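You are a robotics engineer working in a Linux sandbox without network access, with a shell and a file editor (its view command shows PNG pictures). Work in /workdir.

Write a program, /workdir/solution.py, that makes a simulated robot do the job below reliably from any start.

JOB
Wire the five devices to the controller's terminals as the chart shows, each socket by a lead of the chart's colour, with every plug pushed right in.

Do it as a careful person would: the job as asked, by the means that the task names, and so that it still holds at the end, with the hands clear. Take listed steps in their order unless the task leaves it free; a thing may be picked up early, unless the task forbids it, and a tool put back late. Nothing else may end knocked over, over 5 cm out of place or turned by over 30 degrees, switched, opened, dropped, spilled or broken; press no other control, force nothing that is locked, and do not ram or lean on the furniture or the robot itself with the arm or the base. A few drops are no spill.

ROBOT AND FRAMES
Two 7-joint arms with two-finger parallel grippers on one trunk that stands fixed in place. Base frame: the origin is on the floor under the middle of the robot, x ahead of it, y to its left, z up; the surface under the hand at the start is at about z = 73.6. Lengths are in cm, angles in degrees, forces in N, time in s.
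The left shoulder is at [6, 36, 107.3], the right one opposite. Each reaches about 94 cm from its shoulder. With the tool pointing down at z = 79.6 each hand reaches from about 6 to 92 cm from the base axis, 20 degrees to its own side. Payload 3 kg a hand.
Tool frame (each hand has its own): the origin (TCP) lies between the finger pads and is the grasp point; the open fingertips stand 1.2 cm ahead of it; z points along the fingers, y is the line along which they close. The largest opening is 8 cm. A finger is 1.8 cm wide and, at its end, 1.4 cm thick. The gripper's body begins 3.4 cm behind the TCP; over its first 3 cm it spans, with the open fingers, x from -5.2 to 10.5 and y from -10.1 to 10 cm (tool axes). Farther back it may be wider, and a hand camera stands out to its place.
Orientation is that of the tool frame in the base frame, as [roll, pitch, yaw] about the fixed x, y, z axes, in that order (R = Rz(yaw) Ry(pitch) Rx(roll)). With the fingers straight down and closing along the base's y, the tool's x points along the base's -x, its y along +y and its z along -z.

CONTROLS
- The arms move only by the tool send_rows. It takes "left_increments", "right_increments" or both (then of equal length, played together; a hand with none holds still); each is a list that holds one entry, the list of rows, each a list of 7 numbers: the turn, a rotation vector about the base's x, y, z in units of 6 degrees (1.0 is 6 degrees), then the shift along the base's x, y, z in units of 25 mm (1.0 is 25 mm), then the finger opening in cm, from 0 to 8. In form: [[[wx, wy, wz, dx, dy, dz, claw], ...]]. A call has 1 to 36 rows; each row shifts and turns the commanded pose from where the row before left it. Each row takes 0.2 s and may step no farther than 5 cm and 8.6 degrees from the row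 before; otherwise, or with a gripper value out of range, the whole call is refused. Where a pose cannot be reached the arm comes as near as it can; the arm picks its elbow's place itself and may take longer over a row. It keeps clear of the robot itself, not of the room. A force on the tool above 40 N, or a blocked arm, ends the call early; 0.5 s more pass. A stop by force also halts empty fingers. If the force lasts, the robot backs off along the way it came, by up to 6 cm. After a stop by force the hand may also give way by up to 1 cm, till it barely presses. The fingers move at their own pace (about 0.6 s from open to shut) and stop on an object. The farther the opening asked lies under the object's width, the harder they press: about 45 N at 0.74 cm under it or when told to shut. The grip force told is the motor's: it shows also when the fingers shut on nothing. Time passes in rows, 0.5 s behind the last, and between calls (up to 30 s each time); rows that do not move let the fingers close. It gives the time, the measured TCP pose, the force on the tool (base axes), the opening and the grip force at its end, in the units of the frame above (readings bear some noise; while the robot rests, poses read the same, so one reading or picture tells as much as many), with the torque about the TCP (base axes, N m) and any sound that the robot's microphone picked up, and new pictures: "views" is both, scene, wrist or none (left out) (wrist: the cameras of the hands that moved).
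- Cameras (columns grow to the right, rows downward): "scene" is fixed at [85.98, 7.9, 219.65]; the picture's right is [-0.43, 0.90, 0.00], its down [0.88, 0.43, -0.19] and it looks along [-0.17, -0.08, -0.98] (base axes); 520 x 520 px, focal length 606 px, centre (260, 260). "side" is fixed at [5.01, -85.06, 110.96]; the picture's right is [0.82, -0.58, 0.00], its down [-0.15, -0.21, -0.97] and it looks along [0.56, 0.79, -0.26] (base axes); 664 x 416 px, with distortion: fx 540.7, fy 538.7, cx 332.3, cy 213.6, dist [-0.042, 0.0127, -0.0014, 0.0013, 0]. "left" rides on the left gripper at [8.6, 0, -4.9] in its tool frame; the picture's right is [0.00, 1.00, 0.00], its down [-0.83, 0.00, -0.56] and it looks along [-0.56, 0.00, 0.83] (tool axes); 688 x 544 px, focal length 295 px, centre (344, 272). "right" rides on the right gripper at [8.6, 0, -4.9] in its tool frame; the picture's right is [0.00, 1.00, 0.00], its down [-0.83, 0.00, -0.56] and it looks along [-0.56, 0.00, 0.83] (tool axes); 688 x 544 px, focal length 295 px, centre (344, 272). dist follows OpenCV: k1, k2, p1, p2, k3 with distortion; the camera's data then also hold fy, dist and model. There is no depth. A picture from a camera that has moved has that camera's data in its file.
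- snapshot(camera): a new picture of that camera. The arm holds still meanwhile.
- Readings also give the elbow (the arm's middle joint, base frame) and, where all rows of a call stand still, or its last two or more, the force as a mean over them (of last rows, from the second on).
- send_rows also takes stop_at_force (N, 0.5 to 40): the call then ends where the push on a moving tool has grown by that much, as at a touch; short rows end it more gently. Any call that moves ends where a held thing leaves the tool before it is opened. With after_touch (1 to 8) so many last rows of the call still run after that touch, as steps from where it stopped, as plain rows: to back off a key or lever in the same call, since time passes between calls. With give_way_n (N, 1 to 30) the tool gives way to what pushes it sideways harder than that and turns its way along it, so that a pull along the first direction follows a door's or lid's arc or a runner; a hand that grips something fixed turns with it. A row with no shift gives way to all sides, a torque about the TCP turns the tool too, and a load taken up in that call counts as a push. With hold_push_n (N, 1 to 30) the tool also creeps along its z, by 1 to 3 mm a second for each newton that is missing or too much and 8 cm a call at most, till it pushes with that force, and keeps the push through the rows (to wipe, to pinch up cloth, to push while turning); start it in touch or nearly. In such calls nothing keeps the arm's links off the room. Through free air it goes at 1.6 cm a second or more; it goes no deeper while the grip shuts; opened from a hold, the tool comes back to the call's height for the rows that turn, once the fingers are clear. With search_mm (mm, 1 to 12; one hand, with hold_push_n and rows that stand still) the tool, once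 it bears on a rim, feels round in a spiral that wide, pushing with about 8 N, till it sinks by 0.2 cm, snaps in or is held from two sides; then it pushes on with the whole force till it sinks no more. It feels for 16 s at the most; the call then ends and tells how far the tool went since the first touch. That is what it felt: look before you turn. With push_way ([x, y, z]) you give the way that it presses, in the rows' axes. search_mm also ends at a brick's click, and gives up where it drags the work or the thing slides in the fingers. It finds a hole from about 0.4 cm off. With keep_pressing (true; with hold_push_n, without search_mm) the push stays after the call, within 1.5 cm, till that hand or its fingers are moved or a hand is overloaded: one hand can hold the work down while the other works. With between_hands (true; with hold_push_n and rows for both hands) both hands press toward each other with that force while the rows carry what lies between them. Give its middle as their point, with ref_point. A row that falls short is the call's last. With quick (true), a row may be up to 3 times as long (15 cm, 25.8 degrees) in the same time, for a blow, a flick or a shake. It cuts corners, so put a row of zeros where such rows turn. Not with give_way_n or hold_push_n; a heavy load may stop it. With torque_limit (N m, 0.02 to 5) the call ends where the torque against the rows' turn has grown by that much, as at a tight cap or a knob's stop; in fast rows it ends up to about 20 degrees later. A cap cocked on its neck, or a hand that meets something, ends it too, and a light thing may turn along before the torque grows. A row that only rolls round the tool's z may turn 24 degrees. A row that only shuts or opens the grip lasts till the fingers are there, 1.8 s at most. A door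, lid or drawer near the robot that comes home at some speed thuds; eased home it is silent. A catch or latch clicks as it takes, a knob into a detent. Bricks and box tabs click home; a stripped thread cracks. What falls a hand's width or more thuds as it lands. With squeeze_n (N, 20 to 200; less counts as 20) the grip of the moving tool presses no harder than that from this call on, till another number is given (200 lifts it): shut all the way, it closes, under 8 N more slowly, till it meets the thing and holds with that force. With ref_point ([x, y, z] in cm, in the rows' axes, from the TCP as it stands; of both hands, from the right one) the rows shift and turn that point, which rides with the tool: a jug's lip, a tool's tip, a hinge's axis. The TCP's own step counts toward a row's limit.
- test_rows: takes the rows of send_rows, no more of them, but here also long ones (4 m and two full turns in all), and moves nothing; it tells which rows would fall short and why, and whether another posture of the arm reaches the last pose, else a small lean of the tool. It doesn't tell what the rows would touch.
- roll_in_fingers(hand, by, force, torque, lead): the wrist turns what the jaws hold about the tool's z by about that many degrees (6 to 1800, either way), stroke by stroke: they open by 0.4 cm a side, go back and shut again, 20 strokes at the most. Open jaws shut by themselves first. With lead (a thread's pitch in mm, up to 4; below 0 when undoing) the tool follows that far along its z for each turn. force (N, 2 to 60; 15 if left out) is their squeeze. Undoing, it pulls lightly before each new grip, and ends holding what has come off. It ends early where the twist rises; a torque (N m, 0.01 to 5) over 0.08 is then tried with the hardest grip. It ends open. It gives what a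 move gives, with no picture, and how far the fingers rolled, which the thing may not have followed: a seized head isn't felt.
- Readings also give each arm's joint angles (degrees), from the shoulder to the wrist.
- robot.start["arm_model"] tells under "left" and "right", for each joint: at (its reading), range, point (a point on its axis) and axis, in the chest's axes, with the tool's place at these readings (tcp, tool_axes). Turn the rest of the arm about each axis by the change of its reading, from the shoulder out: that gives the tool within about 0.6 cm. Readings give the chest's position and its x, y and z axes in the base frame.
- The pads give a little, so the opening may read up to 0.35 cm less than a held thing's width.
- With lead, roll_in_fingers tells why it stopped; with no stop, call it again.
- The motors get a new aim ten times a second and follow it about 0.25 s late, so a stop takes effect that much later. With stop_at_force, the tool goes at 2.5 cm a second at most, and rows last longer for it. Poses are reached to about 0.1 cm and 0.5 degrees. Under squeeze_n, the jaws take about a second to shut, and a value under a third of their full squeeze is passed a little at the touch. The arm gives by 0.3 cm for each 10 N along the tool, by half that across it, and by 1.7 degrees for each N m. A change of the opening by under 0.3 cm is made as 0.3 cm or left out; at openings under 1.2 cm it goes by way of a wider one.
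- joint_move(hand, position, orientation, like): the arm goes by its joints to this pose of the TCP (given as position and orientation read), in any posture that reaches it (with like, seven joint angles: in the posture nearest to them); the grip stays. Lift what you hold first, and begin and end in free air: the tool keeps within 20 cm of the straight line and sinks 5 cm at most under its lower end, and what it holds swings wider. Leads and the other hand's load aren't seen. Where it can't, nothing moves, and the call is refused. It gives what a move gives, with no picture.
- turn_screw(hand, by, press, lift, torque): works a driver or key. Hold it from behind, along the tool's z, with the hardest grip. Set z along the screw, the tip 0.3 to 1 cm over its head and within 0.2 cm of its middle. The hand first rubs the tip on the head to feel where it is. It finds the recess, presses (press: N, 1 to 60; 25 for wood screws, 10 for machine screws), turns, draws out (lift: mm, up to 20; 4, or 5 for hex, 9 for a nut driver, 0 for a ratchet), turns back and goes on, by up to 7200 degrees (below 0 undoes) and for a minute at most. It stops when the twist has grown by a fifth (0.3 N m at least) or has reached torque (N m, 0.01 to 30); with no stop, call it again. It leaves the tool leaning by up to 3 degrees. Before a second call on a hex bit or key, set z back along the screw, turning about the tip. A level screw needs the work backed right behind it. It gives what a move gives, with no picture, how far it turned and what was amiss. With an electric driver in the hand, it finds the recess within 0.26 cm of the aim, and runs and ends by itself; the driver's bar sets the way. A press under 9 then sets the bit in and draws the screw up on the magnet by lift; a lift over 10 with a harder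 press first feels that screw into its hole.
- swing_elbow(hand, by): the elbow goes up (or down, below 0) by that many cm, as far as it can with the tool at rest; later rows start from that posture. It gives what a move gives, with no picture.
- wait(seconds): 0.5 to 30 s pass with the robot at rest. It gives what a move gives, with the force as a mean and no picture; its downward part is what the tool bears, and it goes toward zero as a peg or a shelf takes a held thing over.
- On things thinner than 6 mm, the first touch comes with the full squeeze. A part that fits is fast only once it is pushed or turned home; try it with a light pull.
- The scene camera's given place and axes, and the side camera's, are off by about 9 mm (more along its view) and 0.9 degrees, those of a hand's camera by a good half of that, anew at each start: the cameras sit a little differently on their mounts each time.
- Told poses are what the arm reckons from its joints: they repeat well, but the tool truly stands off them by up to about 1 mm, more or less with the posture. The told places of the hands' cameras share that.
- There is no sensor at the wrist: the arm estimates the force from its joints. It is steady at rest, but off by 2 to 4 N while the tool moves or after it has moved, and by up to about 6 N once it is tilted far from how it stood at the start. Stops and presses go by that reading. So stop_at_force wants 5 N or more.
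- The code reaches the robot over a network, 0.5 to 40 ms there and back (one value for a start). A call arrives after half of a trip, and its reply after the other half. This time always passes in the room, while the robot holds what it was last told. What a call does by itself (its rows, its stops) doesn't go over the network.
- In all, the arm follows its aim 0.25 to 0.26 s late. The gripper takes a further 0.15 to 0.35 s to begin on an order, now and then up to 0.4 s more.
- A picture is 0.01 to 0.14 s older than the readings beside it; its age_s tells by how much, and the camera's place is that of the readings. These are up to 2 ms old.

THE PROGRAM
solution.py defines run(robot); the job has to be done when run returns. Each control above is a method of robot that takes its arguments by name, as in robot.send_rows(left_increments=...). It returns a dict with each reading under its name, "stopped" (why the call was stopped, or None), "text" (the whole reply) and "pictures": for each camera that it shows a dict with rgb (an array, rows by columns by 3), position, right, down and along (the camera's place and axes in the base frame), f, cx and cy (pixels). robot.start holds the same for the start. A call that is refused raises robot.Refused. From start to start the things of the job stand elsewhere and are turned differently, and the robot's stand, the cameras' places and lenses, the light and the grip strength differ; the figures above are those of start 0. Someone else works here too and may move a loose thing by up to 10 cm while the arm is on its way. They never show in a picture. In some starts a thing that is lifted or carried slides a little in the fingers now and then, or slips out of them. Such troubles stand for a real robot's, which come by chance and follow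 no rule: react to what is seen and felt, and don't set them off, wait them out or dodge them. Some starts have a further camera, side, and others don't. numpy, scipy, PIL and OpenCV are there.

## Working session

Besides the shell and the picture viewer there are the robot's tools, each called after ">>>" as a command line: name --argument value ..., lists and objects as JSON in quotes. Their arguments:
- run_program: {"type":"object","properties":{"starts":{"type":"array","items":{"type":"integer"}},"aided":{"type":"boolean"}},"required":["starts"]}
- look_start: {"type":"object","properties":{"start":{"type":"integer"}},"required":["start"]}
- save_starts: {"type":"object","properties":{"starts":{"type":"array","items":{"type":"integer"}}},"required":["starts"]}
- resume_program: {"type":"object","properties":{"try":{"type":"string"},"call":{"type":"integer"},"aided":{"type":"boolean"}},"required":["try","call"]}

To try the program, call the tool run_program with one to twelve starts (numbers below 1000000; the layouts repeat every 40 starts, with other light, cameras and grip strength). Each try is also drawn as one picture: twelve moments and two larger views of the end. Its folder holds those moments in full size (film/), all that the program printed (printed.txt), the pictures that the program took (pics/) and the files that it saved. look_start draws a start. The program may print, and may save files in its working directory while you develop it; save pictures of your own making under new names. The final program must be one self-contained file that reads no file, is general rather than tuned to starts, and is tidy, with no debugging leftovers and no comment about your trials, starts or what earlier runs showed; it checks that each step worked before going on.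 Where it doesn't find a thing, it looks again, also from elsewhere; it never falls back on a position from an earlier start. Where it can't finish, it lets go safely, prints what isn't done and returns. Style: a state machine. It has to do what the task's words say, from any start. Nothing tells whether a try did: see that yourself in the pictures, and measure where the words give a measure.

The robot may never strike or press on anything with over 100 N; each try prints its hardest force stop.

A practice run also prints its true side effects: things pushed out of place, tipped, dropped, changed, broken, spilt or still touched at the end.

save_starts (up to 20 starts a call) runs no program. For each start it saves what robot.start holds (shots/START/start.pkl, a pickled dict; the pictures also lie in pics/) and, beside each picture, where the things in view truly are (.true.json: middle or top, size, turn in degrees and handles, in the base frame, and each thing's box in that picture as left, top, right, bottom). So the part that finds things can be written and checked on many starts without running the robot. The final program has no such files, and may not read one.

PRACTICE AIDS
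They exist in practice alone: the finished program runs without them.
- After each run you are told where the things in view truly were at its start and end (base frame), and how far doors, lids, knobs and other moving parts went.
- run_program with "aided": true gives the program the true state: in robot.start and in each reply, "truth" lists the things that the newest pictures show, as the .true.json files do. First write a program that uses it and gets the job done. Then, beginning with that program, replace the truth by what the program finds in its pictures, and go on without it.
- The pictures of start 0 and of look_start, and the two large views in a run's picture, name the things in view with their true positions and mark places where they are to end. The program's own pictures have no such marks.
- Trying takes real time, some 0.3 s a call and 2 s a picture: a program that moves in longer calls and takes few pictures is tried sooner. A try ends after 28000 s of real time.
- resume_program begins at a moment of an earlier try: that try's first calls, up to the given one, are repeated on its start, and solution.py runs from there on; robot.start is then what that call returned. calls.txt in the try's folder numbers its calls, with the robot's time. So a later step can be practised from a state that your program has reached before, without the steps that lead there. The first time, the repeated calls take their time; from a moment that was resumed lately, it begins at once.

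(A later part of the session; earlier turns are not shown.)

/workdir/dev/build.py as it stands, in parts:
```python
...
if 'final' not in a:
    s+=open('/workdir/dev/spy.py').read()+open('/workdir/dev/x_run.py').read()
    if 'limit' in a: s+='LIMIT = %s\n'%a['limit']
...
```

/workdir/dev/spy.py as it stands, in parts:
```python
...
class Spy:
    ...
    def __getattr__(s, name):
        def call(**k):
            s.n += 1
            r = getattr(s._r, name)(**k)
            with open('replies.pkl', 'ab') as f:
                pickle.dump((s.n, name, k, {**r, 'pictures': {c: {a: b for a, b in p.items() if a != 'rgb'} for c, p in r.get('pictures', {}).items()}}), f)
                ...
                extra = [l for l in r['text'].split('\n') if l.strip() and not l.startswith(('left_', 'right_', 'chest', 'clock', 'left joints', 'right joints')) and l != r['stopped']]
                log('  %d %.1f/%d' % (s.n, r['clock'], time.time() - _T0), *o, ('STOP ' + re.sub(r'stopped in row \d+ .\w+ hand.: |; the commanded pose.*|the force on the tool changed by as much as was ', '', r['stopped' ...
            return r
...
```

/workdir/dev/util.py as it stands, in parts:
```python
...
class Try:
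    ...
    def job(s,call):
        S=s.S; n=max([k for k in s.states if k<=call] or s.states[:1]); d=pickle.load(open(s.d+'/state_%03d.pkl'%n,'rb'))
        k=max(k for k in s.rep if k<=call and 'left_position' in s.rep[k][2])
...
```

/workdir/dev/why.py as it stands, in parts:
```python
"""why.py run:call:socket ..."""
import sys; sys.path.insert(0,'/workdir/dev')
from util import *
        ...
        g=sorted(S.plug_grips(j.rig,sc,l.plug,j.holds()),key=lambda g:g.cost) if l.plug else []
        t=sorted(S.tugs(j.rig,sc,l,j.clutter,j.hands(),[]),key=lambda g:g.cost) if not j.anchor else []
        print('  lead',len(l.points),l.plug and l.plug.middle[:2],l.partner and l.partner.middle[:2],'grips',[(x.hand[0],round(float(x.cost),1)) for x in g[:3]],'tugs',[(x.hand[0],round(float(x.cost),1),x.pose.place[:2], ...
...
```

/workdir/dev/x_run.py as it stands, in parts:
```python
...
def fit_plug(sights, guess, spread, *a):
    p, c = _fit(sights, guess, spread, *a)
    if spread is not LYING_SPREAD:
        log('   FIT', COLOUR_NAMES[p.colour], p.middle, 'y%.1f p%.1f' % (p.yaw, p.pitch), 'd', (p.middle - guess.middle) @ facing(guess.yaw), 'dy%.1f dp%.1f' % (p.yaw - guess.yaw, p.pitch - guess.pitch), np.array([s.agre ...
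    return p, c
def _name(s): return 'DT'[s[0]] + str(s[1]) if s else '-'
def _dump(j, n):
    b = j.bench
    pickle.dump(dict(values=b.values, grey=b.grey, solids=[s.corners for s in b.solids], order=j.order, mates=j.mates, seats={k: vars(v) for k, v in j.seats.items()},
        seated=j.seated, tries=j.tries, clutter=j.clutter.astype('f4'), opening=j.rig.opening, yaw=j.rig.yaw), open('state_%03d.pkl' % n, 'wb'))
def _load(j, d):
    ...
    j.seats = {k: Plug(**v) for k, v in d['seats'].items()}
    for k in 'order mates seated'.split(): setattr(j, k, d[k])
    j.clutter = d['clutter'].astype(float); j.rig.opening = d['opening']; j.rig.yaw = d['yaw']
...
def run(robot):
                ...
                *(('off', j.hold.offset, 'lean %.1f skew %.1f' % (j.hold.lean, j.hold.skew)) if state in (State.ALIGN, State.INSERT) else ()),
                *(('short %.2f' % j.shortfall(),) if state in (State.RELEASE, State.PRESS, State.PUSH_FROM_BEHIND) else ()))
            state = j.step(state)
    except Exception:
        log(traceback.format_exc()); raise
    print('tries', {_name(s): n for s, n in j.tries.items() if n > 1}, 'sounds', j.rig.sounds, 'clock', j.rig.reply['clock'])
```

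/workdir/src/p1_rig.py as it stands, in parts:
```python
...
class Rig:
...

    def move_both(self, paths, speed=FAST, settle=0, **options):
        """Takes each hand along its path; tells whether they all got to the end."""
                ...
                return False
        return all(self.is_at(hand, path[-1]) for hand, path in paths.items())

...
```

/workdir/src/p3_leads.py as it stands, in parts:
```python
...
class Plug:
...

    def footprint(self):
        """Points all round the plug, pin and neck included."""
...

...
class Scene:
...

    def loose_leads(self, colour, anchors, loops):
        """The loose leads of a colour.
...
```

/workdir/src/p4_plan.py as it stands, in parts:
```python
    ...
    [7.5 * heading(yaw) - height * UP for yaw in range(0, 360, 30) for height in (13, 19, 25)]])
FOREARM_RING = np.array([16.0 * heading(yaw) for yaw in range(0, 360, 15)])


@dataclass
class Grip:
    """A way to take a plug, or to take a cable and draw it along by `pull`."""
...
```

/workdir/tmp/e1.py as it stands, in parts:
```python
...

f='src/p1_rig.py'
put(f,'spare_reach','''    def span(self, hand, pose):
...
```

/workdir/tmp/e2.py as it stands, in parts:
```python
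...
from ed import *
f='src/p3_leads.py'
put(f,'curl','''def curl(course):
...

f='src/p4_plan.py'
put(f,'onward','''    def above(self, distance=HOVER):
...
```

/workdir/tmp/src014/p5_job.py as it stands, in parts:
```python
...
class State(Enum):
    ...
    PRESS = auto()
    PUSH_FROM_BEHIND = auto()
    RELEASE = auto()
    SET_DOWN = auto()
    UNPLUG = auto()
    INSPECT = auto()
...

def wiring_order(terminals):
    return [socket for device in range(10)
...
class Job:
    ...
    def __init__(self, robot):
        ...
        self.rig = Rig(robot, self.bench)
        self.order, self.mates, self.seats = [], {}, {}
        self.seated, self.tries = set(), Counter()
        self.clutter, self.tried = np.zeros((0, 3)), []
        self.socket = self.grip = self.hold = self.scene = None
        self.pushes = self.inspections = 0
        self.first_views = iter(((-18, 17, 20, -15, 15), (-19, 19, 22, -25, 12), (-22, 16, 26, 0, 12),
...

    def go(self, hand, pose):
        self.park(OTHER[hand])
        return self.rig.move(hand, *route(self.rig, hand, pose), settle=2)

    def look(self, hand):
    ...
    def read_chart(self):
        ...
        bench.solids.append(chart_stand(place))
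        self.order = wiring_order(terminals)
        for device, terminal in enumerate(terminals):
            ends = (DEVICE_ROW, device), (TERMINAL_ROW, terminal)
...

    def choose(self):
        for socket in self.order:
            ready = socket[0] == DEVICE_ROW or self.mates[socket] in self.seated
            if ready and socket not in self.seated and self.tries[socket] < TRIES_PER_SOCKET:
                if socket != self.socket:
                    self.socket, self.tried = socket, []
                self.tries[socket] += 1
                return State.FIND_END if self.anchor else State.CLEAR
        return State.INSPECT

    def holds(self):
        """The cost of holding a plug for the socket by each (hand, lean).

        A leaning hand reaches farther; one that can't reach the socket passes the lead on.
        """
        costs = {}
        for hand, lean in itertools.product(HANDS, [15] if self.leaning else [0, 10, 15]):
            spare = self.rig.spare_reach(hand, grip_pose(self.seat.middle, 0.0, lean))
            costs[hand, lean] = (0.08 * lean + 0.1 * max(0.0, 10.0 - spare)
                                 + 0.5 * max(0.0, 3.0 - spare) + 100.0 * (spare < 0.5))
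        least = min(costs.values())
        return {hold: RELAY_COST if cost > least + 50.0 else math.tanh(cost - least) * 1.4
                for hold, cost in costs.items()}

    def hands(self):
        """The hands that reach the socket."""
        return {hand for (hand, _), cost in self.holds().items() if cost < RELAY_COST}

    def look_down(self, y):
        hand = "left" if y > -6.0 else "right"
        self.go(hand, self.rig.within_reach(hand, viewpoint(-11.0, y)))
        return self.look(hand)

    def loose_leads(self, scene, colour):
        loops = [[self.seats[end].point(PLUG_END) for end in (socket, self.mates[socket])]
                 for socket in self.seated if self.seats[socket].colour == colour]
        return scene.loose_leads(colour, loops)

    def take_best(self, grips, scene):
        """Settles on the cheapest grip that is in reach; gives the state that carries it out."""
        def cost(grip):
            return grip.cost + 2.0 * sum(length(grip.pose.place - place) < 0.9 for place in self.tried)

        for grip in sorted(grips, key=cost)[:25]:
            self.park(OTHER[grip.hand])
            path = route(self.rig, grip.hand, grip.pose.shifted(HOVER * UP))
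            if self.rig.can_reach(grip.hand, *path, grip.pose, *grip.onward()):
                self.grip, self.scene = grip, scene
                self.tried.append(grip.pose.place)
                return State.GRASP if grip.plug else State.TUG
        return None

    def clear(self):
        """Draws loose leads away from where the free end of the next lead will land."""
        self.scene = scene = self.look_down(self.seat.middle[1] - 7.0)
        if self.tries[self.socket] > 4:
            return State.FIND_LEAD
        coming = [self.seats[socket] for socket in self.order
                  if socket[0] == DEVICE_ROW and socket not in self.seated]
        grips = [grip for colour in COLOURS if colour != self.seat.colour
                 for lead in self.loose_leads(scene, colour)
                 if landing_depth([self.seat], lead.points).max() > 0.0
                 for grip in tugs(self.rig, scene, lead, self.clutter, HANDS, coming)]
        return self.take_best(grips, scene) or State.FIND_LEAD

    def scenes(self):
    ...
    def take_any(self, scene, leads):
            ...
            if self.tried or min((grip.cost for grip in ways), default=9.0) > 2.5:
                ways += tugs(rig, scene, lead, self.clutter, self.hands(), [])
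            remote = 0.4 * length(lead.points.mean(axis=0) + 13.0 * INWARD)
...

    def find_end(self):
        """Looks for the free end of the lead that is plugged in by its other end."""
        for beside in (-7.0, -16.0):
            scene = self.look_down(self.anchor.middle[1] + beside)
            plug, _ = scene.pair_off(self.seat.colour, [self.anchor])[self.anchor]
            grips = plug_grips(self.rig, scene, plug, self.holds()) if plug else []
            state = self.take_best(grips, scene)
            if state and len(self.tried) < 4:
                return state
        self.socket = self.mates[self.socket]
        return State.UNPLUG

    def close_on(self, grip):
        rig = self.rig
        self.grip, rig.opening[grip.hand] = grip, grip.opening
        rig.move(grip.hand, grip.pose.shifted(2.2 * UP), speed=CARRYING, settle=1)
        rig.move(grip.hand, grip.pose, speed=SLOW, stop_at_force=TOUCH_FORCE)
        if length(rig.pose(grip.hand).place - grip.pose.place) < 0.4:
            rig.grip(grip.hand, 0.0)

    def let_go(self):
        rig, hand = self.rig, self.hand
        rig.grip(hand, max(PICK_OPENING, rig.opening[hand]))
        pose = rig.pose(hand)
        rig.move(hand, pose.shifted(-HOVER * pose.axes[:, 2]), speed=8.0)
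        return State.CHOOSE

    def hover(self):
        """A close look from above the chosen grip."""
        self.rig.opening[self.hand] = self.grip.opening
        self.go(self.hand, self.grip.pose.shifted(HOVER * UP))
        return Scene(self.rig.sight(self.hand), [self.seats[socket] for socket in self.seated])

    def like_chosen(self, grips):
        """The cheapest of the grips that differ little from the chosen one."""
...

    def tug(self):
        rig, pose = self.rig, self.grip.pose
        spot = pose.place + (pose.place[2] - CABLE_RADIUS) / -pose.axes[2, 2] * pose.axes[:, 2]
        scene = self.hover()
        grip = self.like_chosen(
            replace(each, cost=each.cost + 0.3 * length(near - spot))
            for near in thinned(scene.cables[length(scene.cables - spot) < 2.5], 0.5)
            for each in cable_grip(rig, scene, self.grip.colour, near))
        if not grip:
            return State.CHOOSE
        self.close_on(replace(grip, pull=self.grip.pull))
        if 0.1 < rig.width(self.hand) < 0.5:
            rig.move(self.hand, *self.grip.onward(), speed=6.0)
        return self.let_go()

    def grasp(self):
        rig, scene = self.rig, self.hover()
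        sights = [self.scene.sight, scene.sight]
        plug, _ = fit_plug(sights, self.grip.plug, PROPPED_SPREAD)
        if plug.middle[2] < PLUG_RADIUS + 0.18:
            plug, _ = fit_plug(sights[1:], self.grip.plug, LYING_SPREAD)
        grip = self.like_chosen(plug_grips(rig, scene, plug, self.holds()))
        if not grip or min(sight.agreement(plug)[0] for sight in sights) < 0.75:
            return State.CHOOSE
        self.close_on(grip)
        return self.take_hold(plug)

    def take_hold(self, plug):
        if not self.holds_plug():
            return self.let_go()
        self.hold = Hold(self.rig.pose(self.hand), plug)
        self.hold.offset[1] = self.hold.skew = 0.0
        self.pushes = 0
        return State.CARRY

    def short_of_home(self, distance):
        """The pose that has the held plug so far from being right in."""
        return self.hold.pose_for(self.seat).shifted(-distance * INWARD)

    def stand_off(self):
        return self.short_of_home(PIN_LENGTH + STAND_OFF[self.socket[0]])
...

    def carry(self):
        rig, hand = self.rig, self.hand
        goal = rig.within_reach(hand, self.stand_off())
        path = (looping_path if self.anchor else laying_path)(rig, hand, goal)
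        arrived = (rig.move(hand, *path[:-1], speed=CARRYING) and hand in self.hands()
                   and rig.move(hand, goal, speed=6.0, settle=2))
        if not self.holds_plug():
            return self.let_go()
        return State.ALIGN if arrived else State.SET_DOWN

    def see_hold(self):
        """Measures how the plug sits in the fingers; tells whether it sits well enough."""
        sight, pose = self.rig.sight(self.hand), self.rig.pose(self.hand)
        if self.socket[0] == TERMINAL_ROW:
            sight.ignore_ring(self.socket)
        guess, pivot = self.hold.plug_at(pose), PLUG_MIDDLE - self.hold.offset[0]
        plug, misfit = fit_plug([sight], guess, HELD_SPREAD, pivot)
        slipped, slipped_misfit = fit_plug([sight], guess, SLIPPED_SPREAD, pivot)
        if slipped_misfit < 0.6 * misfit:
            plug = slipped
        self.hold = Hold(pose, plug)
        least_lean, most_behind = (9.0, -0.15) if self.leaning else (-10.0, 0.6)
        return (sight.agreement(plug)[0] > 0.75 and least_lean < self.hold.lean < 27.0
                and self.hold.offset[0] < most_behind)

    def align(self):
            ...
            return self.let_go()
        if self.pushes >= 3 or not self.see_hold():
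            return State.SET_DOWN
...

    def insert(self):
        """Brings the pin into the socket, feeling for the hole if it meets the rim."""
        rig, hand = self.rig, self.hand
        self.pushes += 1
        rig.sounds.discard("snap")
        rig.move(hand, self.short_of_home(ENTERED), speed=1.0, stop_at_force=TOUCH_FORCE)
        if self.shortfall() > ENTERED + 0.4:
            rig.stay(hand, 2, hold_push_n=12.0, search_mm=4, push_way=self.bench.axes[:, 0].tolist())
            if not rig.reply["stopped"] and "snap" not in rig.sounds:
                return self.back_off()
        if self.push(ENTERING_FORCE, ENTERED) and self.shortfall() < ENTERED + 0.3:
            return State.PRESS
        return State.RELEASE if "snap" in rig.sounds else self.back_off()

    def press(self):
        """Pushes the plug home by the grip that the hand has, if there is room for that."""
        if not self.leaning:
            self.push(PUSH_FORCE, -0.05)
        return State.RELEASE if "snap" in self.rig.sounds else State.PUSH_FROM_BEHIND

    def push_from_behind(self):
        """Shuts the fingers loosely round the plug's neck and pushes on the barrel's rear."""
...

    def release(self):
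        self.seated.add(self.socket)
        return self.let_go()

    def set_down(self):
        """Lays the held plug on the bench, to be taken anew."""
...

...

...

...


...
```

```bash
cd /workdir && cat > tmp/e3.py <<'E'
import sys; sys.path.insert(0,'/workdir/dev')
from ed import *
f='src/p5_job.py'
put(f,'wiring_order','''def socket_name(socket):
    row, index = socket
    return f"terminal {index + 1}" if row == TERMINAL_ROW else f"device {index // 2 + 1}{'AB'[index % 2]}"
''')
sub(f,'''        self.order, self.mates, self.seats = [], {}, {}
        self.seated, self.tries = set(), Counter()
''','''        self.seats, self.mates = {}, {}  # by socket, in the order of work
        self.seated, self.doubtful, self.tries = set(), set(), Counter()
''')
sub(f,'self.pushes = self.inspections = 0','self.attempts = self.inspections = 0')
sub(f,'''        self.order = wiring_order(terminals)
''','')
put(f,'park','''    def travel(self, hand, pose):
        """Takes a hand to a pose, untwisting its arm where that is safe; tells whether it got there."""
        for _ in range(2):
            arrived = self.rig.move(hand, *route(self.rig, hand, pose), settle=2)
            if not self.rig.untwist(hand) or arrived:
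                break
        return arrived

    def park(self, hand):
        pose = self.rig.within_reach(hand, Pose([-10.0, 56.0 * SIDE[hand], 26.0]))
        if not self.rig.is_at(hand, pose):
            self.travel(hand, pose)
''')
put(f,'go','''    def go(self, hand, pose):
        self.park(OTHER[hand])
        return self.travel(hand, pose)
''')
put(f,'choose','''    def choose(self):
        for socket, mate in self.mates.items():
            due = socket not in self.seated and (socket[0] == DEVICE_ROW or mate in self.seated)
            if (due or socket in self.doubtful) and self.tries[socket] < TRIES_PER_SOCKET:
                if socket != self.socket:
                    self.socket, self.tried = socket, []
                self.tries[socket] += 1
                if not due:
                    return State.UNPLUG
                return State.FIND_END if self.anchor else State.CLEAR
        return State.INSPECT
''')
put(f,'holds','''    def holds(self):
        """The cost of holding a plug for the socket, by each hand, lean and place on the barrel.

        A leaning hand reaches farther. A plug that can't go in as it is held has to be set down
        near the socket and taken anew.
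        """
        strains = {}
        for hand, lean in itertools.product(HANDS, LEANS[-1:] if self.leaning else LEANS):
            spare = STRETCHED - self.rig.span(hand, grip_pose(self.seat.middle, 0.0, lean))
            strains[hand, lean] = (0.08 * lean + 0.1 * max(0.0, 10.0 - spare)
                                   + 0.5 * max(0.0, 3.0 - spare) + 100.0 * (spare < 0.5))
        costs = {}
        for hand, lean, behind in itertools.product(HANDS, LEANS, BARREL_GRIPS):
            strain = strains.get((hand, lean), np.inf) - min(strains.values())
            if strain > 50.0 or self.leaning and behind < 2.0:
                cost = RELAY_COST + 0.02 * lean + 0.5 * abs(behind - 1.75)
            else:
                cost = 1.4 * math.tanh(strain) + abs(behind - (2.2 if lean > 10 else 1.75))
            costs[hand, lean, behind] = cost
        return costs
''')
sub(f,'for (hand, _), cost in self.holds()','for (hand, _, _), cost in self.holds()')
put(f,'loose_leads','''    def loose_leads(self, scene, colour):
        anchors, loops = [], []
        for socket in sorted(self.seated):
            seat, mate = self.seats[socket], self.mates[socket]
            if seat.colour == colour and mate in self.seated:
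                loops.append((seat, self.seats[mate]))
            elif seat.colour == colour:
                anchors.append(seat)
        return scene.loose_leads(colour, anchors, loops)
''')
put(f,'take_best','''    def take_best(self, grips, scene):
        """Settles on the cheapest grip that is in reach; gives the state that carries it out."""
        def cost(grip):
            near = 0.9 if grip.plug else 2.0
            return grip.cost + 2.0 * sum(length(grip.pose.place - at) < near for at in self.tried)

        for grip in sorted((grip for grip in grips if grip.cost < np.inf), key=cost)[:25]:
            self.park(OTHER[grip.hand])
            if self.rig.can_reach(grip.hand, *route(self.rig, grip.hand, grip.above()), *grip.path()):
                self.grip, self.scene = grip, scene
                self.tried.append(grip.pose.place)
                return State.GRASP if grip.plug else State.TUG
        return None
''')
put(f,'clear','''    def clear(self):
        """Draws loose leads away from where the free end of the next lead will land."""
        self.scene = scene = self.look_down(self.seat.middle[1] - 7.0)
        if self.tries[self.socket] > 4:
            return State.FIND_LEAD
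        coming = [seat for socket, seat in self.seats.items()
                  if socket[0] == DEVICE_ROW and socket >= self.socket]
        grips = [grip for colour in COLOURS if colour != self.seat.colour
                 for lead in self.loose_leads(scene, colour)
                 if landing_depth(self.seat, lead.points) > 1.0
                 for grip in tugs(self.rig, scene, lead, self.clutter, HANDS, coming)]
        return self.take_best(grips, scene) or State.FIND_LEAD
''')
sub(f,'self.clutter, self.hands(), [])','self.clutter, self.hands())')
put(f,'find_end','''    def find_end(self):
        """Looks for the free end of the lead in work; if that can't be had, the lead is laid anew."""
        for beside in (-7.0, -16.0) if len(self.tried) < 4 else ():
            scene = self.look_down(self.anchor.middle[1] + beside)
            plug, _ = scene.pair_off(self.seat.colour, [self.anchor])[self.anchor]
            grips = plug_grips(self.rig, scene, plug, self.holds()) if plug else []
            state = self.take_best(grips, scene)
            if state:
                return state
        self.doubtful.add(self.mates[self.socket])
        self.tried = []
        return State.CHOOSE
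''')
put(f,'close_on','''    def close_on(self, grip):
        """Eases the fingers down to the grip, off anything that they touch, and shuts them."""
        rig, hand = self.rig, grip.hand
        self.grip, rig.opening[hand] = grip, grip.opening
        rig.move(hand, grip.above(2.2), speed=CARRYING, settle=1)
        unloaded = rig.force(hand)[2]
        if rig.move(hand, grip.above(0.35), speed=SLOW, stop_at_force=TOUCH_FORCE):
            rig.move(hand, grip.pose, speed=0.5, stop_at_force=TOUCH_FORCE)
        if rig.reply["stopped"] or rig.force(hand)[2] > unloaded + 1.5:
            rig.move(hand, rig.pose(hand).shifted(0.04 * UP))
        if length(rig.pose(hand).place - grip.pose.place) < 0.4:
            rig.grip(hand, 0.0)
''')
put(f,'hover','''    def hover(self):
        """Goes to above the chosen grip; tells whether the hand got there."""
        self.rig.opening[self.hand] = self.grip.opening
        return self.go(self.hand, self.grip.above())
''')
put(f,'like_chosen','')
put(f,'tug','''    def tug(self):
        """Looks at the chosen cable from straight above, where its height can't deceive, and draws it."""
        rig, plan, place = self.rig, self.grip, self.tried.pop()
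        for height in (25.0, 32.0, 41.0):
            pose = rig.within_reach(plan.hand, viewpoint(place[0], place[1], height=height))
            if hand_gap(self.bench, pose) > 3.0:
                break
        self.go(plan.hand, pose)
        scene = self.look(plan.hand)
        grips = [with_pull(rig, grip, plan.pull, 0.4 * length(spot - place))
                 for lead in self.loose_leads(scene, plan.colour)
                 for spot in thinned(lead.points, 0.7) if length(spot - place) < 5.0
                 for grip in cable_grips(rig, scene, plan.colour, spot, [plan.hand])]
        if not self.take_best(grips, scene):
            self.tried.append(place)
            return State.CHOOSE
        if length(self.grip.pose.place - place) > 1.0:
            self.tried.append(place)
        if not self.hover():
            return State.CHOOSE
        self.close_on(self.grip)
        if rig.opening[self.hand] == 0.0:
            rig.move(self.hand, *self.grip.onward(), speed=SLOW, stop_at_force=TOUCH_FORCE)
        return self.let_go()
''')
put(f,'grasp','''    def grasp(self):
        """Looks at the chosen plug from close by and takes it, if it is still there."""
        rig, plan = self.rig, self.grip
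        if not self.hover():
            return State.CHOOSE
        scene = Scene(rig.sight(self.hand), [self.seats[socket] for socket in self.seated])
        sights = [self.scene.sight, scene.sight]
        plug, _ = fit_plug(sights, plan.plug, PROPPED_SPREAD)
        if plug.middle[2] < PLUG_RADIUS + 0.18:
            plug, _ = fit_plug(sights[1:], plan.plug, LYING_SPREAD)
        grips = [grip for grip in plug_grips(rig, scene, plug, self.holds())
                 if grip.hand == plan.hand and abs(grip.pose.yaw - plan.pose.yaw) < 45.0]
        if not grips or min(sight.agreement(plug)[0] for sight in sights) < 0.75:
            return State.CHOOSE
        self.close_on(min(grips, key=lambda grip: grip.cost))
        return State.CARRY if self.take_hold(plug) else self.let_go()
''')
put(f,'take_hold','''    def take_hold(self, plug):
        """Notes how the plug sits in the shut fingers; tells whether they have it."""
        self.hold = Hold(self.rig.pose(self.hand), plug)
        self.hold.offset[1] = self.hold.skew = 0.0
        self.attempts = 0
        return self.holds_plug()

    def sits_well(self):
        """Whether the plug can go into its socket as it is held."""
        least_lean, most_behind = (9.0, -0.15) if self.leaning else (-10.0, 0.6)
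        return (self.hand in self.hands() and least_lean < self.hold.lean < 27.0
                and self.hold.offset[0] < most_behind)
''')
put(f,'carry','''    def carry(self):
        rig, hand, goal = self.rig, self.hand, self.stand_off()
        path = (looping_path if self.anchor else laying_path)(rig, hand, goal)
        above = rig.move(hand, *(rig.within_reach(hand, pose, 3.0) for pose in path), speed=CARRYING)
        if not self.holds_plug():
            return self.let_go()
        if not above and not self.attempts and rig.untwist(hand):
            self.attempts += 1
            return State.CARRY
        arrived = above and self.sits_well() and rig.move(hand, goal, speed=6.0, settle=2)
        return State.ALIGN if arrived else State.SET_DOWN
''')
put(f,'see_hold','''    def see_hold(self):
        """Measures how the plug sits in the fingers; tells whether it shows there."""
        sight, pose = self.rig.sight(self.hand), self.rig.pose(self.hand)
        if self.socket[0] == TERMINAL_ROW:
            sight.ignore_ring(self.socket)
        guess, pivot = self.hold.plug_at(pose), PLUG_MIDDLE - self.hold.offset[0]
        plug, misfit = fit_plug([sight], guess, HELD_SPREAD, pivot)
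        slipped, slipped_misfit = fit_plug([sight], guess, SLIPPED_SPREAD, pivot)
        doubt = 15.0 * (slipped.pitch < guess.pitch)  # a highlight on its front looks like a dip
        if slipped_misfit + doubt < 0.6 * misfit:
            plug = slipped
        self.hold = Hold(pose, plug)
        return sight.agreement(plug)[0] > 0.75
''')
sub(f,'if self.pushes >= 3 or not self.see_hold():','if self.attempts >= 3 or not (self.see_hold() and self.sits_well()):')
put(f,'push','''    def slide(self, gap, most):
        """Works the held plug along its socket, wiggling it and giving way sideways, till this gap
        is left or it stalls at the force `most`. Tells whether the socket guided it all the way.
        """
        rig, hand = self.rig, self.hand
        line, way = rig.pose(hand), np.sign(self.shortfall() - gap)
        stalls, guided = 0, True
        while guided and stalls < 5 and way * (self.shortfall() - gap) > 0.05:
            before, force = self.shortfall(), rig.force(hand)
            pose, aim = rig.pose(hand), rig.commanded(hand)
            step = 0.7 * force / STIFFNESS + 0.5 * (line.place - pose.place)
            step[0] = way * min(0.75 * (most + way * force[0]) / STIFFNESS,
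                                abs(before - gap) + 0.05, 0.3)
            goal = Pose(aim.place + step, aim.yaw + 0.5 * (line.yaw - pose.yaw),
                        aim.tilt + 0.5 * (line.tilt - pose.tilt))
            wiggle = [goal.shifted(0.2 * heading(90, angle)) for angle in range(0, 360, 60)]
            guided = rig.move(hand, *wiggle, goal, speed=1.5, tolerance=1.5)
            guided &= length((rig.pose(hand).place - line.place)[1:]) < 0.4
            if way * (before - self.shortfall()) < 0.04:
                stalls += 3 if "snap" in rig.sounds else 1
        rig.move(hand, rig.pose(hand))
        return guided
''')
put(f,'insert','''    def insert(self):
        """Brings the pin into the socket, feeling for the hole if it meets the rim."""
        rig, hand = self.rig, self.hand
        self.attempts += 1
        rig.sounds.discard("snap")
        rig.move(hand, self.short_of_home(ENTERED), speed=1.0, stop_at_force=TOUCH_FORCE)
        if self.shortfall() > ENTERED + 0.4:
            rig.stay(hand, 2, hold_push_n=12.0, search_mm=4, push_way=self.bench.axes[:, 0].tolist())
            if not rig.reply["stopped"] and "snap" not in rig.sounds:
                return self.back_off()
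        guided = self.shortfall() < ENTERED + 0.1 or self.slide(ENTERED, ENTERING_FORCE)
        entered = guided and self.shortfall() < ENTERED + 0.3
        return State.PRESS if entered or "snap" in rig.sounds else self.back_off()
''')
put(f,'press','''    def press(self):
        """Pushes the plug home by the grip that the hand has; it snaps shortly before it is there."""
        self.slide(min(self.shortfall(), 0.0) - 0.3, PUSH_FORCE)
        return State.RELEASE if "snap" in self.rig.sounds else State.PUSH_FROM_BEHIND
''')
put(f,'push_from_behind','')
put(f,'release','''    def release(self):
        """Lets go of the plug and looks whether it is right in."""
        self.let_go()
        if self.gap_seen(self.rig.sight(self.hand), self.socket) > RIGHT_IN:
            return State.PUSH_FROM_BEHIND
        self.seated.add(self.socket)
        return State.CHOOSE

    def push_from_behind(self):
        """Shuts the fingers loosely round the plug's neck and pushes on the barrel's rear."""
        rig, hand = self.rig, self.hand
        plug = self.seat.drawn_back(0.5 if "snap" in rig.sounds else ENTERED + 0.5)
        pose = grip_pose(plug.point(NECK_GRIP), 0.0, np.clip(self.hold.lean, 0.0, 10.0))
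        rig.grip(hand, PICK_OPENING)
        if rig.move(hand, pose.shifted([0.0, -self.hold.offset[1], 0.0]), speed=SLOW, settle=1):
            rig.grip(hand, NECK_OPENING)
            self.hold = Hold(rig.pose(hand), plug)
            self.slide(-0.9, PUSH_FORCE)
        self.let_go()
        self.seated.add(self.socket)
        if "snap" not in rig.sounds and self.gap_seen(rig.sight(hand), self.socket) > RIGHT_IN:
            self.doubtful.add(self.socket)
        return State.CHOOSE
''')
sub(f,'''    PUSH_FROM_BEHIND = auto()
    RELEASE = auto()
''','''    RELEASE = auto()
    PUSH_FROM_BEHIND = auto()
''')
put(f,'set_down','''    def set_down(self):
        """Lays the held plug on the bench, to be taken anew."""
        rig, hand = self.rig, self.hand
        goal = Pose([-12.0, self.seat.middle[1] - 9.0, 0.0], -55.0)
        if self.anchor:
            goal = Pose(landing_place(self.anchor), TAIL_YAW)
        path = rig.pose(hand).at_height(14.0), goal.at_height(14.0), goal.at_height(4.5)
        rig.move(hand, *(rig.within_reach(hand, pose, 3.0) for pose in path), speed=CARRYING)
        rig.move(hand, rig.pose(hand).at_height(2.4), speed=SLOW, stop_at_force=TOUCH_FORCE)
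        return self.let_go()
''')
put(f,'unplug','''    def unplug(self):
        """Draws the plug out of the socket, to plug it in anew."""
        rig, holds = self.rig, self.holds()
        hand, lean, behind = min(holds, key=holds.get)
        pose = grip_pose(self.seat.point(behind), 0.0, lean)
        self.grip = Grip(0.0, hand, pose, PICK_OPENING, self.seat.colour, self.seat)
        if not self.hover():
            return State.CHOOSE
        gap = self.gap_seen(rig.sight(hand), self.socket)
        standing = gap if gap < PIN_LENGTH else 0.0
        self.close_on(replace(self.grip, pose=pose.shifted(-standing * INWARD)))
        rig.sounds.discard("snap")
        if self.take_hold(self.seat.drawn_back(standing)):
            self.slide(PIN_LENGTH, PUSH_FORCE)
        out = self.holds_plug() and self.shortfall() > ENTERED + 0.5
        if out or gap > PIN_LENGTH and rig.width(hand) < NECK_OPENING:
            self.seated.discard(self.socket)
            self.doubtful.discard(self.socket)
        if not out:
            return self.let_go()
        clear = self.stand_off().shifted(-2.0 * INWARD)
        onward = self.stand_off() if self.anchor else clear.at_height(HANGING_HEIGHT - 10.0)
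        if not rig.move(hand, clear, onward, speed=SLOW, stop_at_force=ENTERING_FORCE):
            return State.SET_DOWN
        return State.ALIGN if self.anchor else State.CARRY
''')
put(f,'inspect','''    def inspect(self):
        """Looks at all the plugs, and gives what isn't done a few more tries."""
        rig, gaps = self.rig, dict.fromkeys(self.seated, np.inf)
        rig.opening = dict.fromkeys(HANDS, WIDE_OPEN)
        for hand, (x, y) in itertools.product(HANDS, ((-6.0, 4.0), (-10.0, 11.0))):
            self.go(hand, rig.within_reach(hand, viewpoint(x, y * SIDE[hand], 0.0, 25.0)))
            sight = rig.sight(hand)
            gaps = {socket: min(gap, self.gap_seen(sight, socket)) for socket, gap in gaps.items()}
        self.doubtful = {socket for socket, gap in gaps.items() if gap > STANDING_OUT
                         and (gap < np.inf or "pop" in rig.sounds or socket in self.doubtful)}
        self.inspections += 1
        if not self.not_done() or self.inspections > 2:
            return State.FINISH
        self.tries = Counter(dict.fromkeys(self.seats, TRIES_PER_SOCKET // 2))
        return State.CHOOSE

    def not_done(self):
        return [socket for socket in self.seats if socket not in self.seated - self.doubtful]
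''')
put(f,'finish','''    def finish(self):
        if not self.seats:
            print("Nothing is wired: the sockets or the chart could not be made out.")
            return State.DONE
        self.rig.opening = dict.fromkeys(HANDS, WIDE_OPEN)
        for hand in HANDS:
            self.park(hand)
        if self.not_done():
            print("Not plugged right in:", ", ".join(map(socket_name, self.not_done())))
        else:
            print("All ten leads are plugged in as the chart shows.")
        return State.DONE
''')
sub('src/p3_leads.py','''    def footprint(self):''','''    def drawn_back(self, distance):
        return replace(self, middle=self.middle - distance * heading(self.yaw, self.pitch))

    def footprint(self):''')
f='src/p1_rig.py'
sub(f,'speed=FAST, settle=0, **options','speed=FAST, settle=0, tolerance=0.6, **options')
sub(f,'self.is_at(hand, path[-1])','self.is_at(hand, path[-1], tolerance)')
put(f,'is_at','''    def is_at(self, hand, goal, tolerance=0.6):
        pose = self.pose(hand)
        return length(pose.place - goal.place) < tolerance and abs(pose.yaw - goal.yaw) < 4.0
''')
f='dev/x_run.py'
sub(f,'order=j.order, ','doubtful=j.doubtful, ')
sub(f,"    for k in 'order mates seated'.split(): setattr(j, k, d[k])","    for k in 'mates seated doubtful'.split(): setattr(j, k, d.get(k, set()))")
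sub(f,"def _name(s):","""_gap = Job.gap_seen
def _gap_seen(j, sight, socket):
    global _QUIET
    _QUIET = True; g = _gap(j, sight, socket); _QUIET = False
    if j.state_now is not State.INSPECT: log('   GAP', _name(socket), '%.2f' % g)
    else: j.gaps.setdefault(_name(socket), []).append(round(float(g), 2))
    return g
Job.gap_seen = _gap_seen
_QUIET = False
def _name(s):""")
sub(f,"if spread is not LYING_SPREAD:","if spread is not LYING_SPREAD and not _QUIET:")
sub(f,"            state = j.step(state)\n","""            j.state_now = state
            if state is State.INSPECT: j.gaps = {}
            state = j.step(state)
            if j.state_now is State.INSPECT: log('   GAPS', j.gaps)
""")
sub(f,"'clock', j.rig.reply['clock'])","'clock', j.rig.reply['clock'], 'gaps', {k: round(float(np.median([x for x in v if x < 9] or [9])), 2) for k, v in getattr(j, 'gaps', {}).items()})")
sub(f,"(State.RELEASE, State.PRESS, State.PUSH_FROM_BEHIND)","(State.RELEASE, State.PRESS)")
sub('dev/util.py',"for k in 'order mates seated'.split()","for k in 'mates seated'.split()")
sub('dev/spy.py',"log('  %d %.1f/%d' % (s.n, r['clock'], time.time() - _T0), *o,","log('  %d %.1f/%d' % (s.n, r['clock'], time.time() - _T0), *o, *(('JOINT', np.round(s.job.rig.reply[k['hand'] + '_joint angles']).astype(int), np.round(r[k['hand'] + '_joint angles']).astype(int)) if name == 'joint_move' else ()),")
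sub('dev/spy.py',"            r = getattr(s._r, name)(**k)\n","""            try: r = getattr(s._r, name)(**k)
            except s.Refused as e: log('  %d NOTE refused' % s.n, name, e); raise
""")
sub('dev/why.py',"j.hands(),[])","j.hands())")
E
python3 tmp/e3.py && python3 dev/build.py && python3 -m pyflakes solution.py 2>/dev/null | head; time python3 dev/why.py 14.4:35:D0 14.13:24:D0 14.13:46:D0 14.7:415:D5 14.10:24:D0 14.23:35:D0
```

```text
14.4:35:D0 plugs [(array([-19.1,   6.5]), -141), (array([-8.7,  2.2]), -103)]
  lead 1331 [-8.7  2.2] [-19.1   6.5] grips [] tugs [('l', 7.9, array([-7.7,  6.5]), array([ 0., 25.]))]
14.13:24:D0 plugs [(array([-13.3,  12.2]), -107), (array([-10.1,  11.2]), -107), (array([ 8.6, 32.8]), -55)]
  lead 1114 [-10.1  11.2] [-13.3  12.2] grips [] tugs [('l', 7.3, array([-12.1,  16.5]), array([-5. , -8.7]))]
  lead 138 None None grips [] tugs [('l', 4.3, array([ 6.8, 35.9]), array([ 3.5, -6.1]))]
  lead 96 None None grips [] tugs [('l', 4.1, array([ 5.6, 45.5]), array([1.8, 6.8]))]
14.13:46:D0 plugs [(array([-18. ,  27.2]), -108), (array([-12.8,  25.1]), -93), (array([ 8.7, 32.5]), -58)]
  lead 1246 [-12.8  25.1] [-18.   27.2] grips [('l', 2.5), ('l', 3.4), ('l', 4.1)] tugs [('l', 3.5, array([-11.8,  32.4]), array([0., 7.]))]
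  lead 139 None None grips [] tugs [('l', 4.4, array([ 6.9, 35.9]), array([ 3.5, -6.1]))]
  lead 79 None None grips [] tugs [('l', 4.1, array([ 6. , 45.3]), array([0., 7.]))]
14.7:415:D5 plugs []
14.10:24:D0 plugs [(array([-11.3,  13.6]), -107), (array([-10.9,  11.1]), -118)]
  lead 1235 [-10.9  11.1] [-11.3  13.6] grips [] tugs [('l', 6.9, array([-6.6, 18.7]), array([ -0., -14.]))]
  lead 84 None None grips [] tugs [('l', 5.6, array([ 5.6, 33.8]), array([-3.5,  6.1]))]
14.23:35:D0 plugs [(array([-10.8,  13.4]), -108), (array([-7.5, 12.3]), -108)]
  lead 1303 [-7.5 12.3] [-10.8  13.4] grips [] tugs [('l', 9.9, array([-9.3, 19.6]), array([-9.7,  2.6]))]
real	0m9.961s
user	0m9.948s
sys	0m0.160s
```

View /workdir/tmp/m.png

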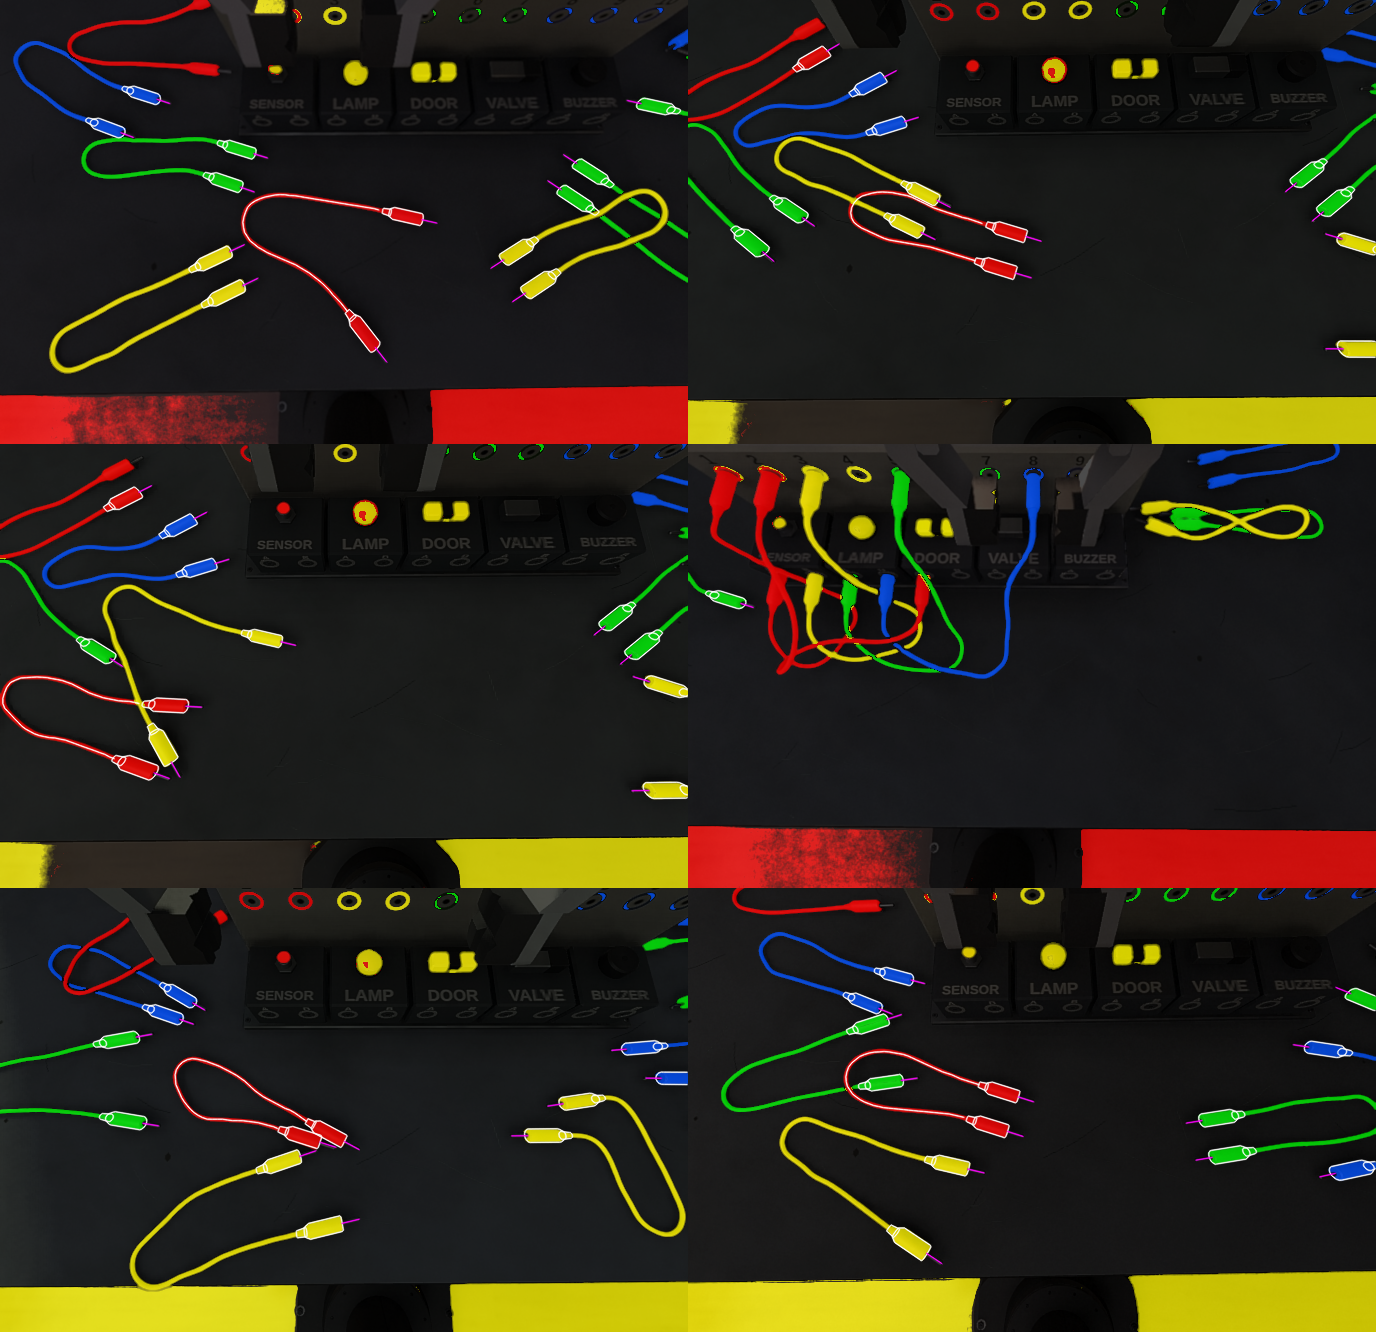

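```bash
cd /workdir && cat > tmp/e4.py <<'E'
import sys; sys.path.insert(0,'/workdir/dev')
from ed import *
f='src/p4_plan.py'
put(f,'tugs','''def drawn(lead, spot, points):
    """Where each of the pulls at a spot of a lead takes these points of it.

    They lag sideways, the more the farther they are from the fingers.
    """
    moved = np.asarray(points) + PULLS[:, None]
    if lead.plug:
        shares = cKDTree(lead.course).query(np.vstack([spot, points]))[1] / len(lead.course)
        slack, left = np.minimum(1.0, 1.6 * np.abs(shares[1:] - shares[0])), heading(lead.plug.yaw + 90)
        moved -= np.multiply.outer(np.outer(np.clip(PULLS @ left, -6.0, 6.0), slack), left)
    return moved


def taking_cost(rig, scene, lead, spot, clutter, hands):
    """How hard it will be for these hands to take the lead after each of the pulls at a spot."""
    glare = scene.sight.glare
    if not lead.plug:
        middle, moved = lead.points.mean(axis=0), drawn(lead, spot, thinned(lead.points, 1.5))
        return (0.5 * crowding(rig, clutter, middle + PULLS, hands) + 2.0 * (length(PULLS) < 6.0)
                + 8.0 * scene.camera.read(glare, moved).mean(axis=1)
                + 1.5 - 0.15 * PULLS @ (spot - middle) / length(PULLS))
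    ends = drawn(lead, spot, [lead.plug.middle])[:, 0]
    costs = (crowding(rig, clutter, ends, hands) + 5.0 * scene.camera.read(glare, ends)
             + 2.5 * length(lead.course - spot).argmin() / len(lead.course)
             + 0.1 * np.maximum(0.0, PULLS @ heading(lead.plug.yaw)))
    if lead.partner:
        apart = (ends - drawn(lead, spot, [lead.partner.middle])[:, 0]) @ heading(lead.plug.yaw + 90)
        costs += 1.2 * np.maximum(0.0, 4.5 - apart)
    return costs


def tugs(rig, scene, lead, clutter, hands, seats=()):
    """The ways to draw a lead by its cable to where `hands` can take its plug.

    With `seats`, the aim is rather to keep it off their landing places, the first above all.
    """
    clutter, body = clutter[distance_to(lead.points, clutter) > 0.8], thinned(lead.points, 1.5)
    for spot in thinned(lead.points, 1.0):
        grips = cable_grips(rig, scene, lead.colour, spot)
        if not grips:
            continue
        moved = drawn(lead, spot, body)
        swept = body + np.multiply.outer((0.25, 0.5, 0.75, 1.0), moved - body)
        to_clutter = distance_to(clutter, swept)
        costs = (2.5 + 0.06 * length(PULLS) + 0.5 * length(PULLS) * (to_clutter < 0.8).mean(axis=(0, 2))
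                 + 4.0 * (to_clutter[-1] < 1.2).mean(axis=1)
                 + 1.5 * np.maximum(0.0, 2.0 - inside_edge(moved)).max(axis=1)
                 + 0.5 * np.maximum(0.0, -inside_edge(body + PULLS[:, None])).max(axis=1)
                 + 2.0 * np.maximum(0.0, -rig.bench.gap(swept + 0.5 * UP)).max(axis=(0, 2))
                 + (0.3 if seats else 1.0) * taking_cost(rig, scene, lead, spot, clutter, hands))
        for weight, seat in zip((2.0, 0.5, 0.25), seats):
            costs += weight * np.clip(landing_depth(seat, moved) + 0.5, 0.0, 3.0)
        for grip, k in itertools.product(grips, np.argsort(costs)[:4]):
            yield with_pull(rig, grip, PULLS[k], costs[k])
''')
sub(f,'''for yaw in range(0, 360, 15)])


@dataclass''','''for yaw in range(0, 360, 15)])
PULLS = np.array([far * heading(yaw) for far in (4, 7, 10, 14, 19, 25) for yaw in range(0, 360, 15)])


@dataclass''')
E
python3 tmp/e4.py; cat > dev/why.py <<'E'
"""why.py run:call:socket[:c] ..."""
import sys,time; sys.path.insert(0,'/workdir/dev')
from util import *
np.set_printoptions(suppress=True,precision=1,linewidth=200)
S=load_src(); ims=[]
for a in sys.argv[1:]:
    r,c,so,*cl=a.split(':'); T=Try(S,r); c=min(k for k in T.snaps if k>=int(c)); j=T.job(c); j.socket=('DT'.index(so[0]),int(so[1])); t0=time.time()
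    j.clutter=pickle.load(open(T.d+'/state_%03d.pkl'%max(k for k in T.states if k<=c),'rb'))['clutter'].astype(float)
    sc=j.look(T.hand(c)); print(a,'plugs',[(p.middle[:2],round(p.yaw)) for p in sc.plugs if p.colour==j.seat.colour]); seats=(); hands=j.hands()
    if j.anchor:
        po=sc.pair_off(j.seat.colour,[j.anchor]); p,course=po[j.anchor]; leads=[S.Lead(j.seat.colour,course,p,None,course)]
    elif cl:
        seats=[seat for socket, seat in j.seats.items() if socket[0]==0 and socket>=j.socket]; hands=S.HANDS
        leads=[l for k in S.COLOURS if k!=j.seat.colour for l in j.loose_leads(sc,k) if S.landing_depth(j.seat,l.points)>0]; print([S.landing_depth(j.seat,l.points).round(1) for l in leads])
    else: leads=j.loose_leads(sc,j.seat.colour)
    lines=[l.course for l in leads if l.course is not None]
    for l in leads:
        g=sorted(S.plug_grips(j.rig,sc,l.plug,j.holds()),key=lambda g:g.cost) if l.plug and not cl else []
        t=sorted(S.tugs(j.rig,sc,l,j.clutter,hands,seats),key=lambda g:g.cost) if not j.anchor else []
        print('  lead',len(l.points),l.plug and l.plug.middle[:2],l.partner and l.partner.middle[:2],'grips',[(x.hand[0],round(float(x.cost),1)) for x in g[:2]],'tugs',[(x.hand[0],round(float(x.cost),1),x.pose.place[:2],round(x.pose.yaw),x.pull[:2]) for x in t[:1]],'%.0fs'%(time.time()-t0))
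        for x in g[:1]+t[:1]:
            for s in (1,-1): lines.append(x.pose.place+np.array([[a,s*(x.opening/2+b),1.2] for a,b in ((-.9,0),(.9,0),(.9,1.43),(-.9,1.43),(-.9,0))])@x.pose.axes.T)
            if x.pull is not None: lines.append(np.array([x.pose.place,x.pose.place+x.pull])*(1,1,0))
    ims.append(draw(S,sc.sight,sc.plugs,1,True,lines)[100:])
mont(ims,'/workdir/tmp/m.png',2,1)
E
python3 dev/why.py 14.4:35:D0 14.23:35:D0 14.7:417:D5 14.20:527:D5 14.7:227:D3:c 14.23:24:D0:c
```

```text
14.4:35:D0 plugs [(array([-19.1,   6.5]), -141), (array([-8.7,  2.2]), -103)]
  lead 1331 [-8.7  2.2] [-19.1   6.5] grips [] tugs [('l', 6.7, array([-7.7,  6.5]), 30, array([-3.9,  1. ]))] 2s
14.23:35:D0 plugs [(array([-10.8,  13.4]), -108), (array([-7.5, 12.3]), -108)]
  lead 1303 [-7.5 12.3] [-10.8  13.4] grips [] tugs [('l', 8.9, array([-9.3, 19.6]), -75, array([-9.7, -2.6]))] 2s
14.7:417:D5 plugs []
  lead 27 None None grips [] tugs [('r', 4.5, array([  6. , -36.4]), 90, array([-3.5,  6.1]))] 0s
  lead 32 None None grips [] tugs [('r', 4.5, array([  6. , -29.1]), 90, array([-3.5, -6.1]))] 0s
14.20:527:D5 plugs [(array([-5.8, 15. ]), -120)]
  lead 1208 [-5.8 15. ] None grips [] tugs [('l', 6.6, array([-6.5, 20.2]), 15, array([-9.9,  9.9]))] 1s
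14.7:227:D3:c plugs [(array([  0.1, -28.9]), 62), (array([ 2.6, 25.8]), -82), (array([ -4.9, -25.3]), 65)]
[np.float64(0.1)]
  lead 1379 [ -2.8 -10.4] [-7.4 -5.8] grips [] tugs [('r', 7.8, array([-8.5, -9.5]), 30, array([ -0., -19.]))] 2s
14.23:24:D0:c plugs [(array([-10.8,  13.4]), -108), (array([-7.6, 12.4]), -108)]
[np.float64(0.2)]
  lead 1360 [-14.3  13.1] [-21.6  16.1] grips [] tugs [('l', 3.4, array([-16.6,  26.8]), 60, array([2.8, 2.8]))] 3s
```

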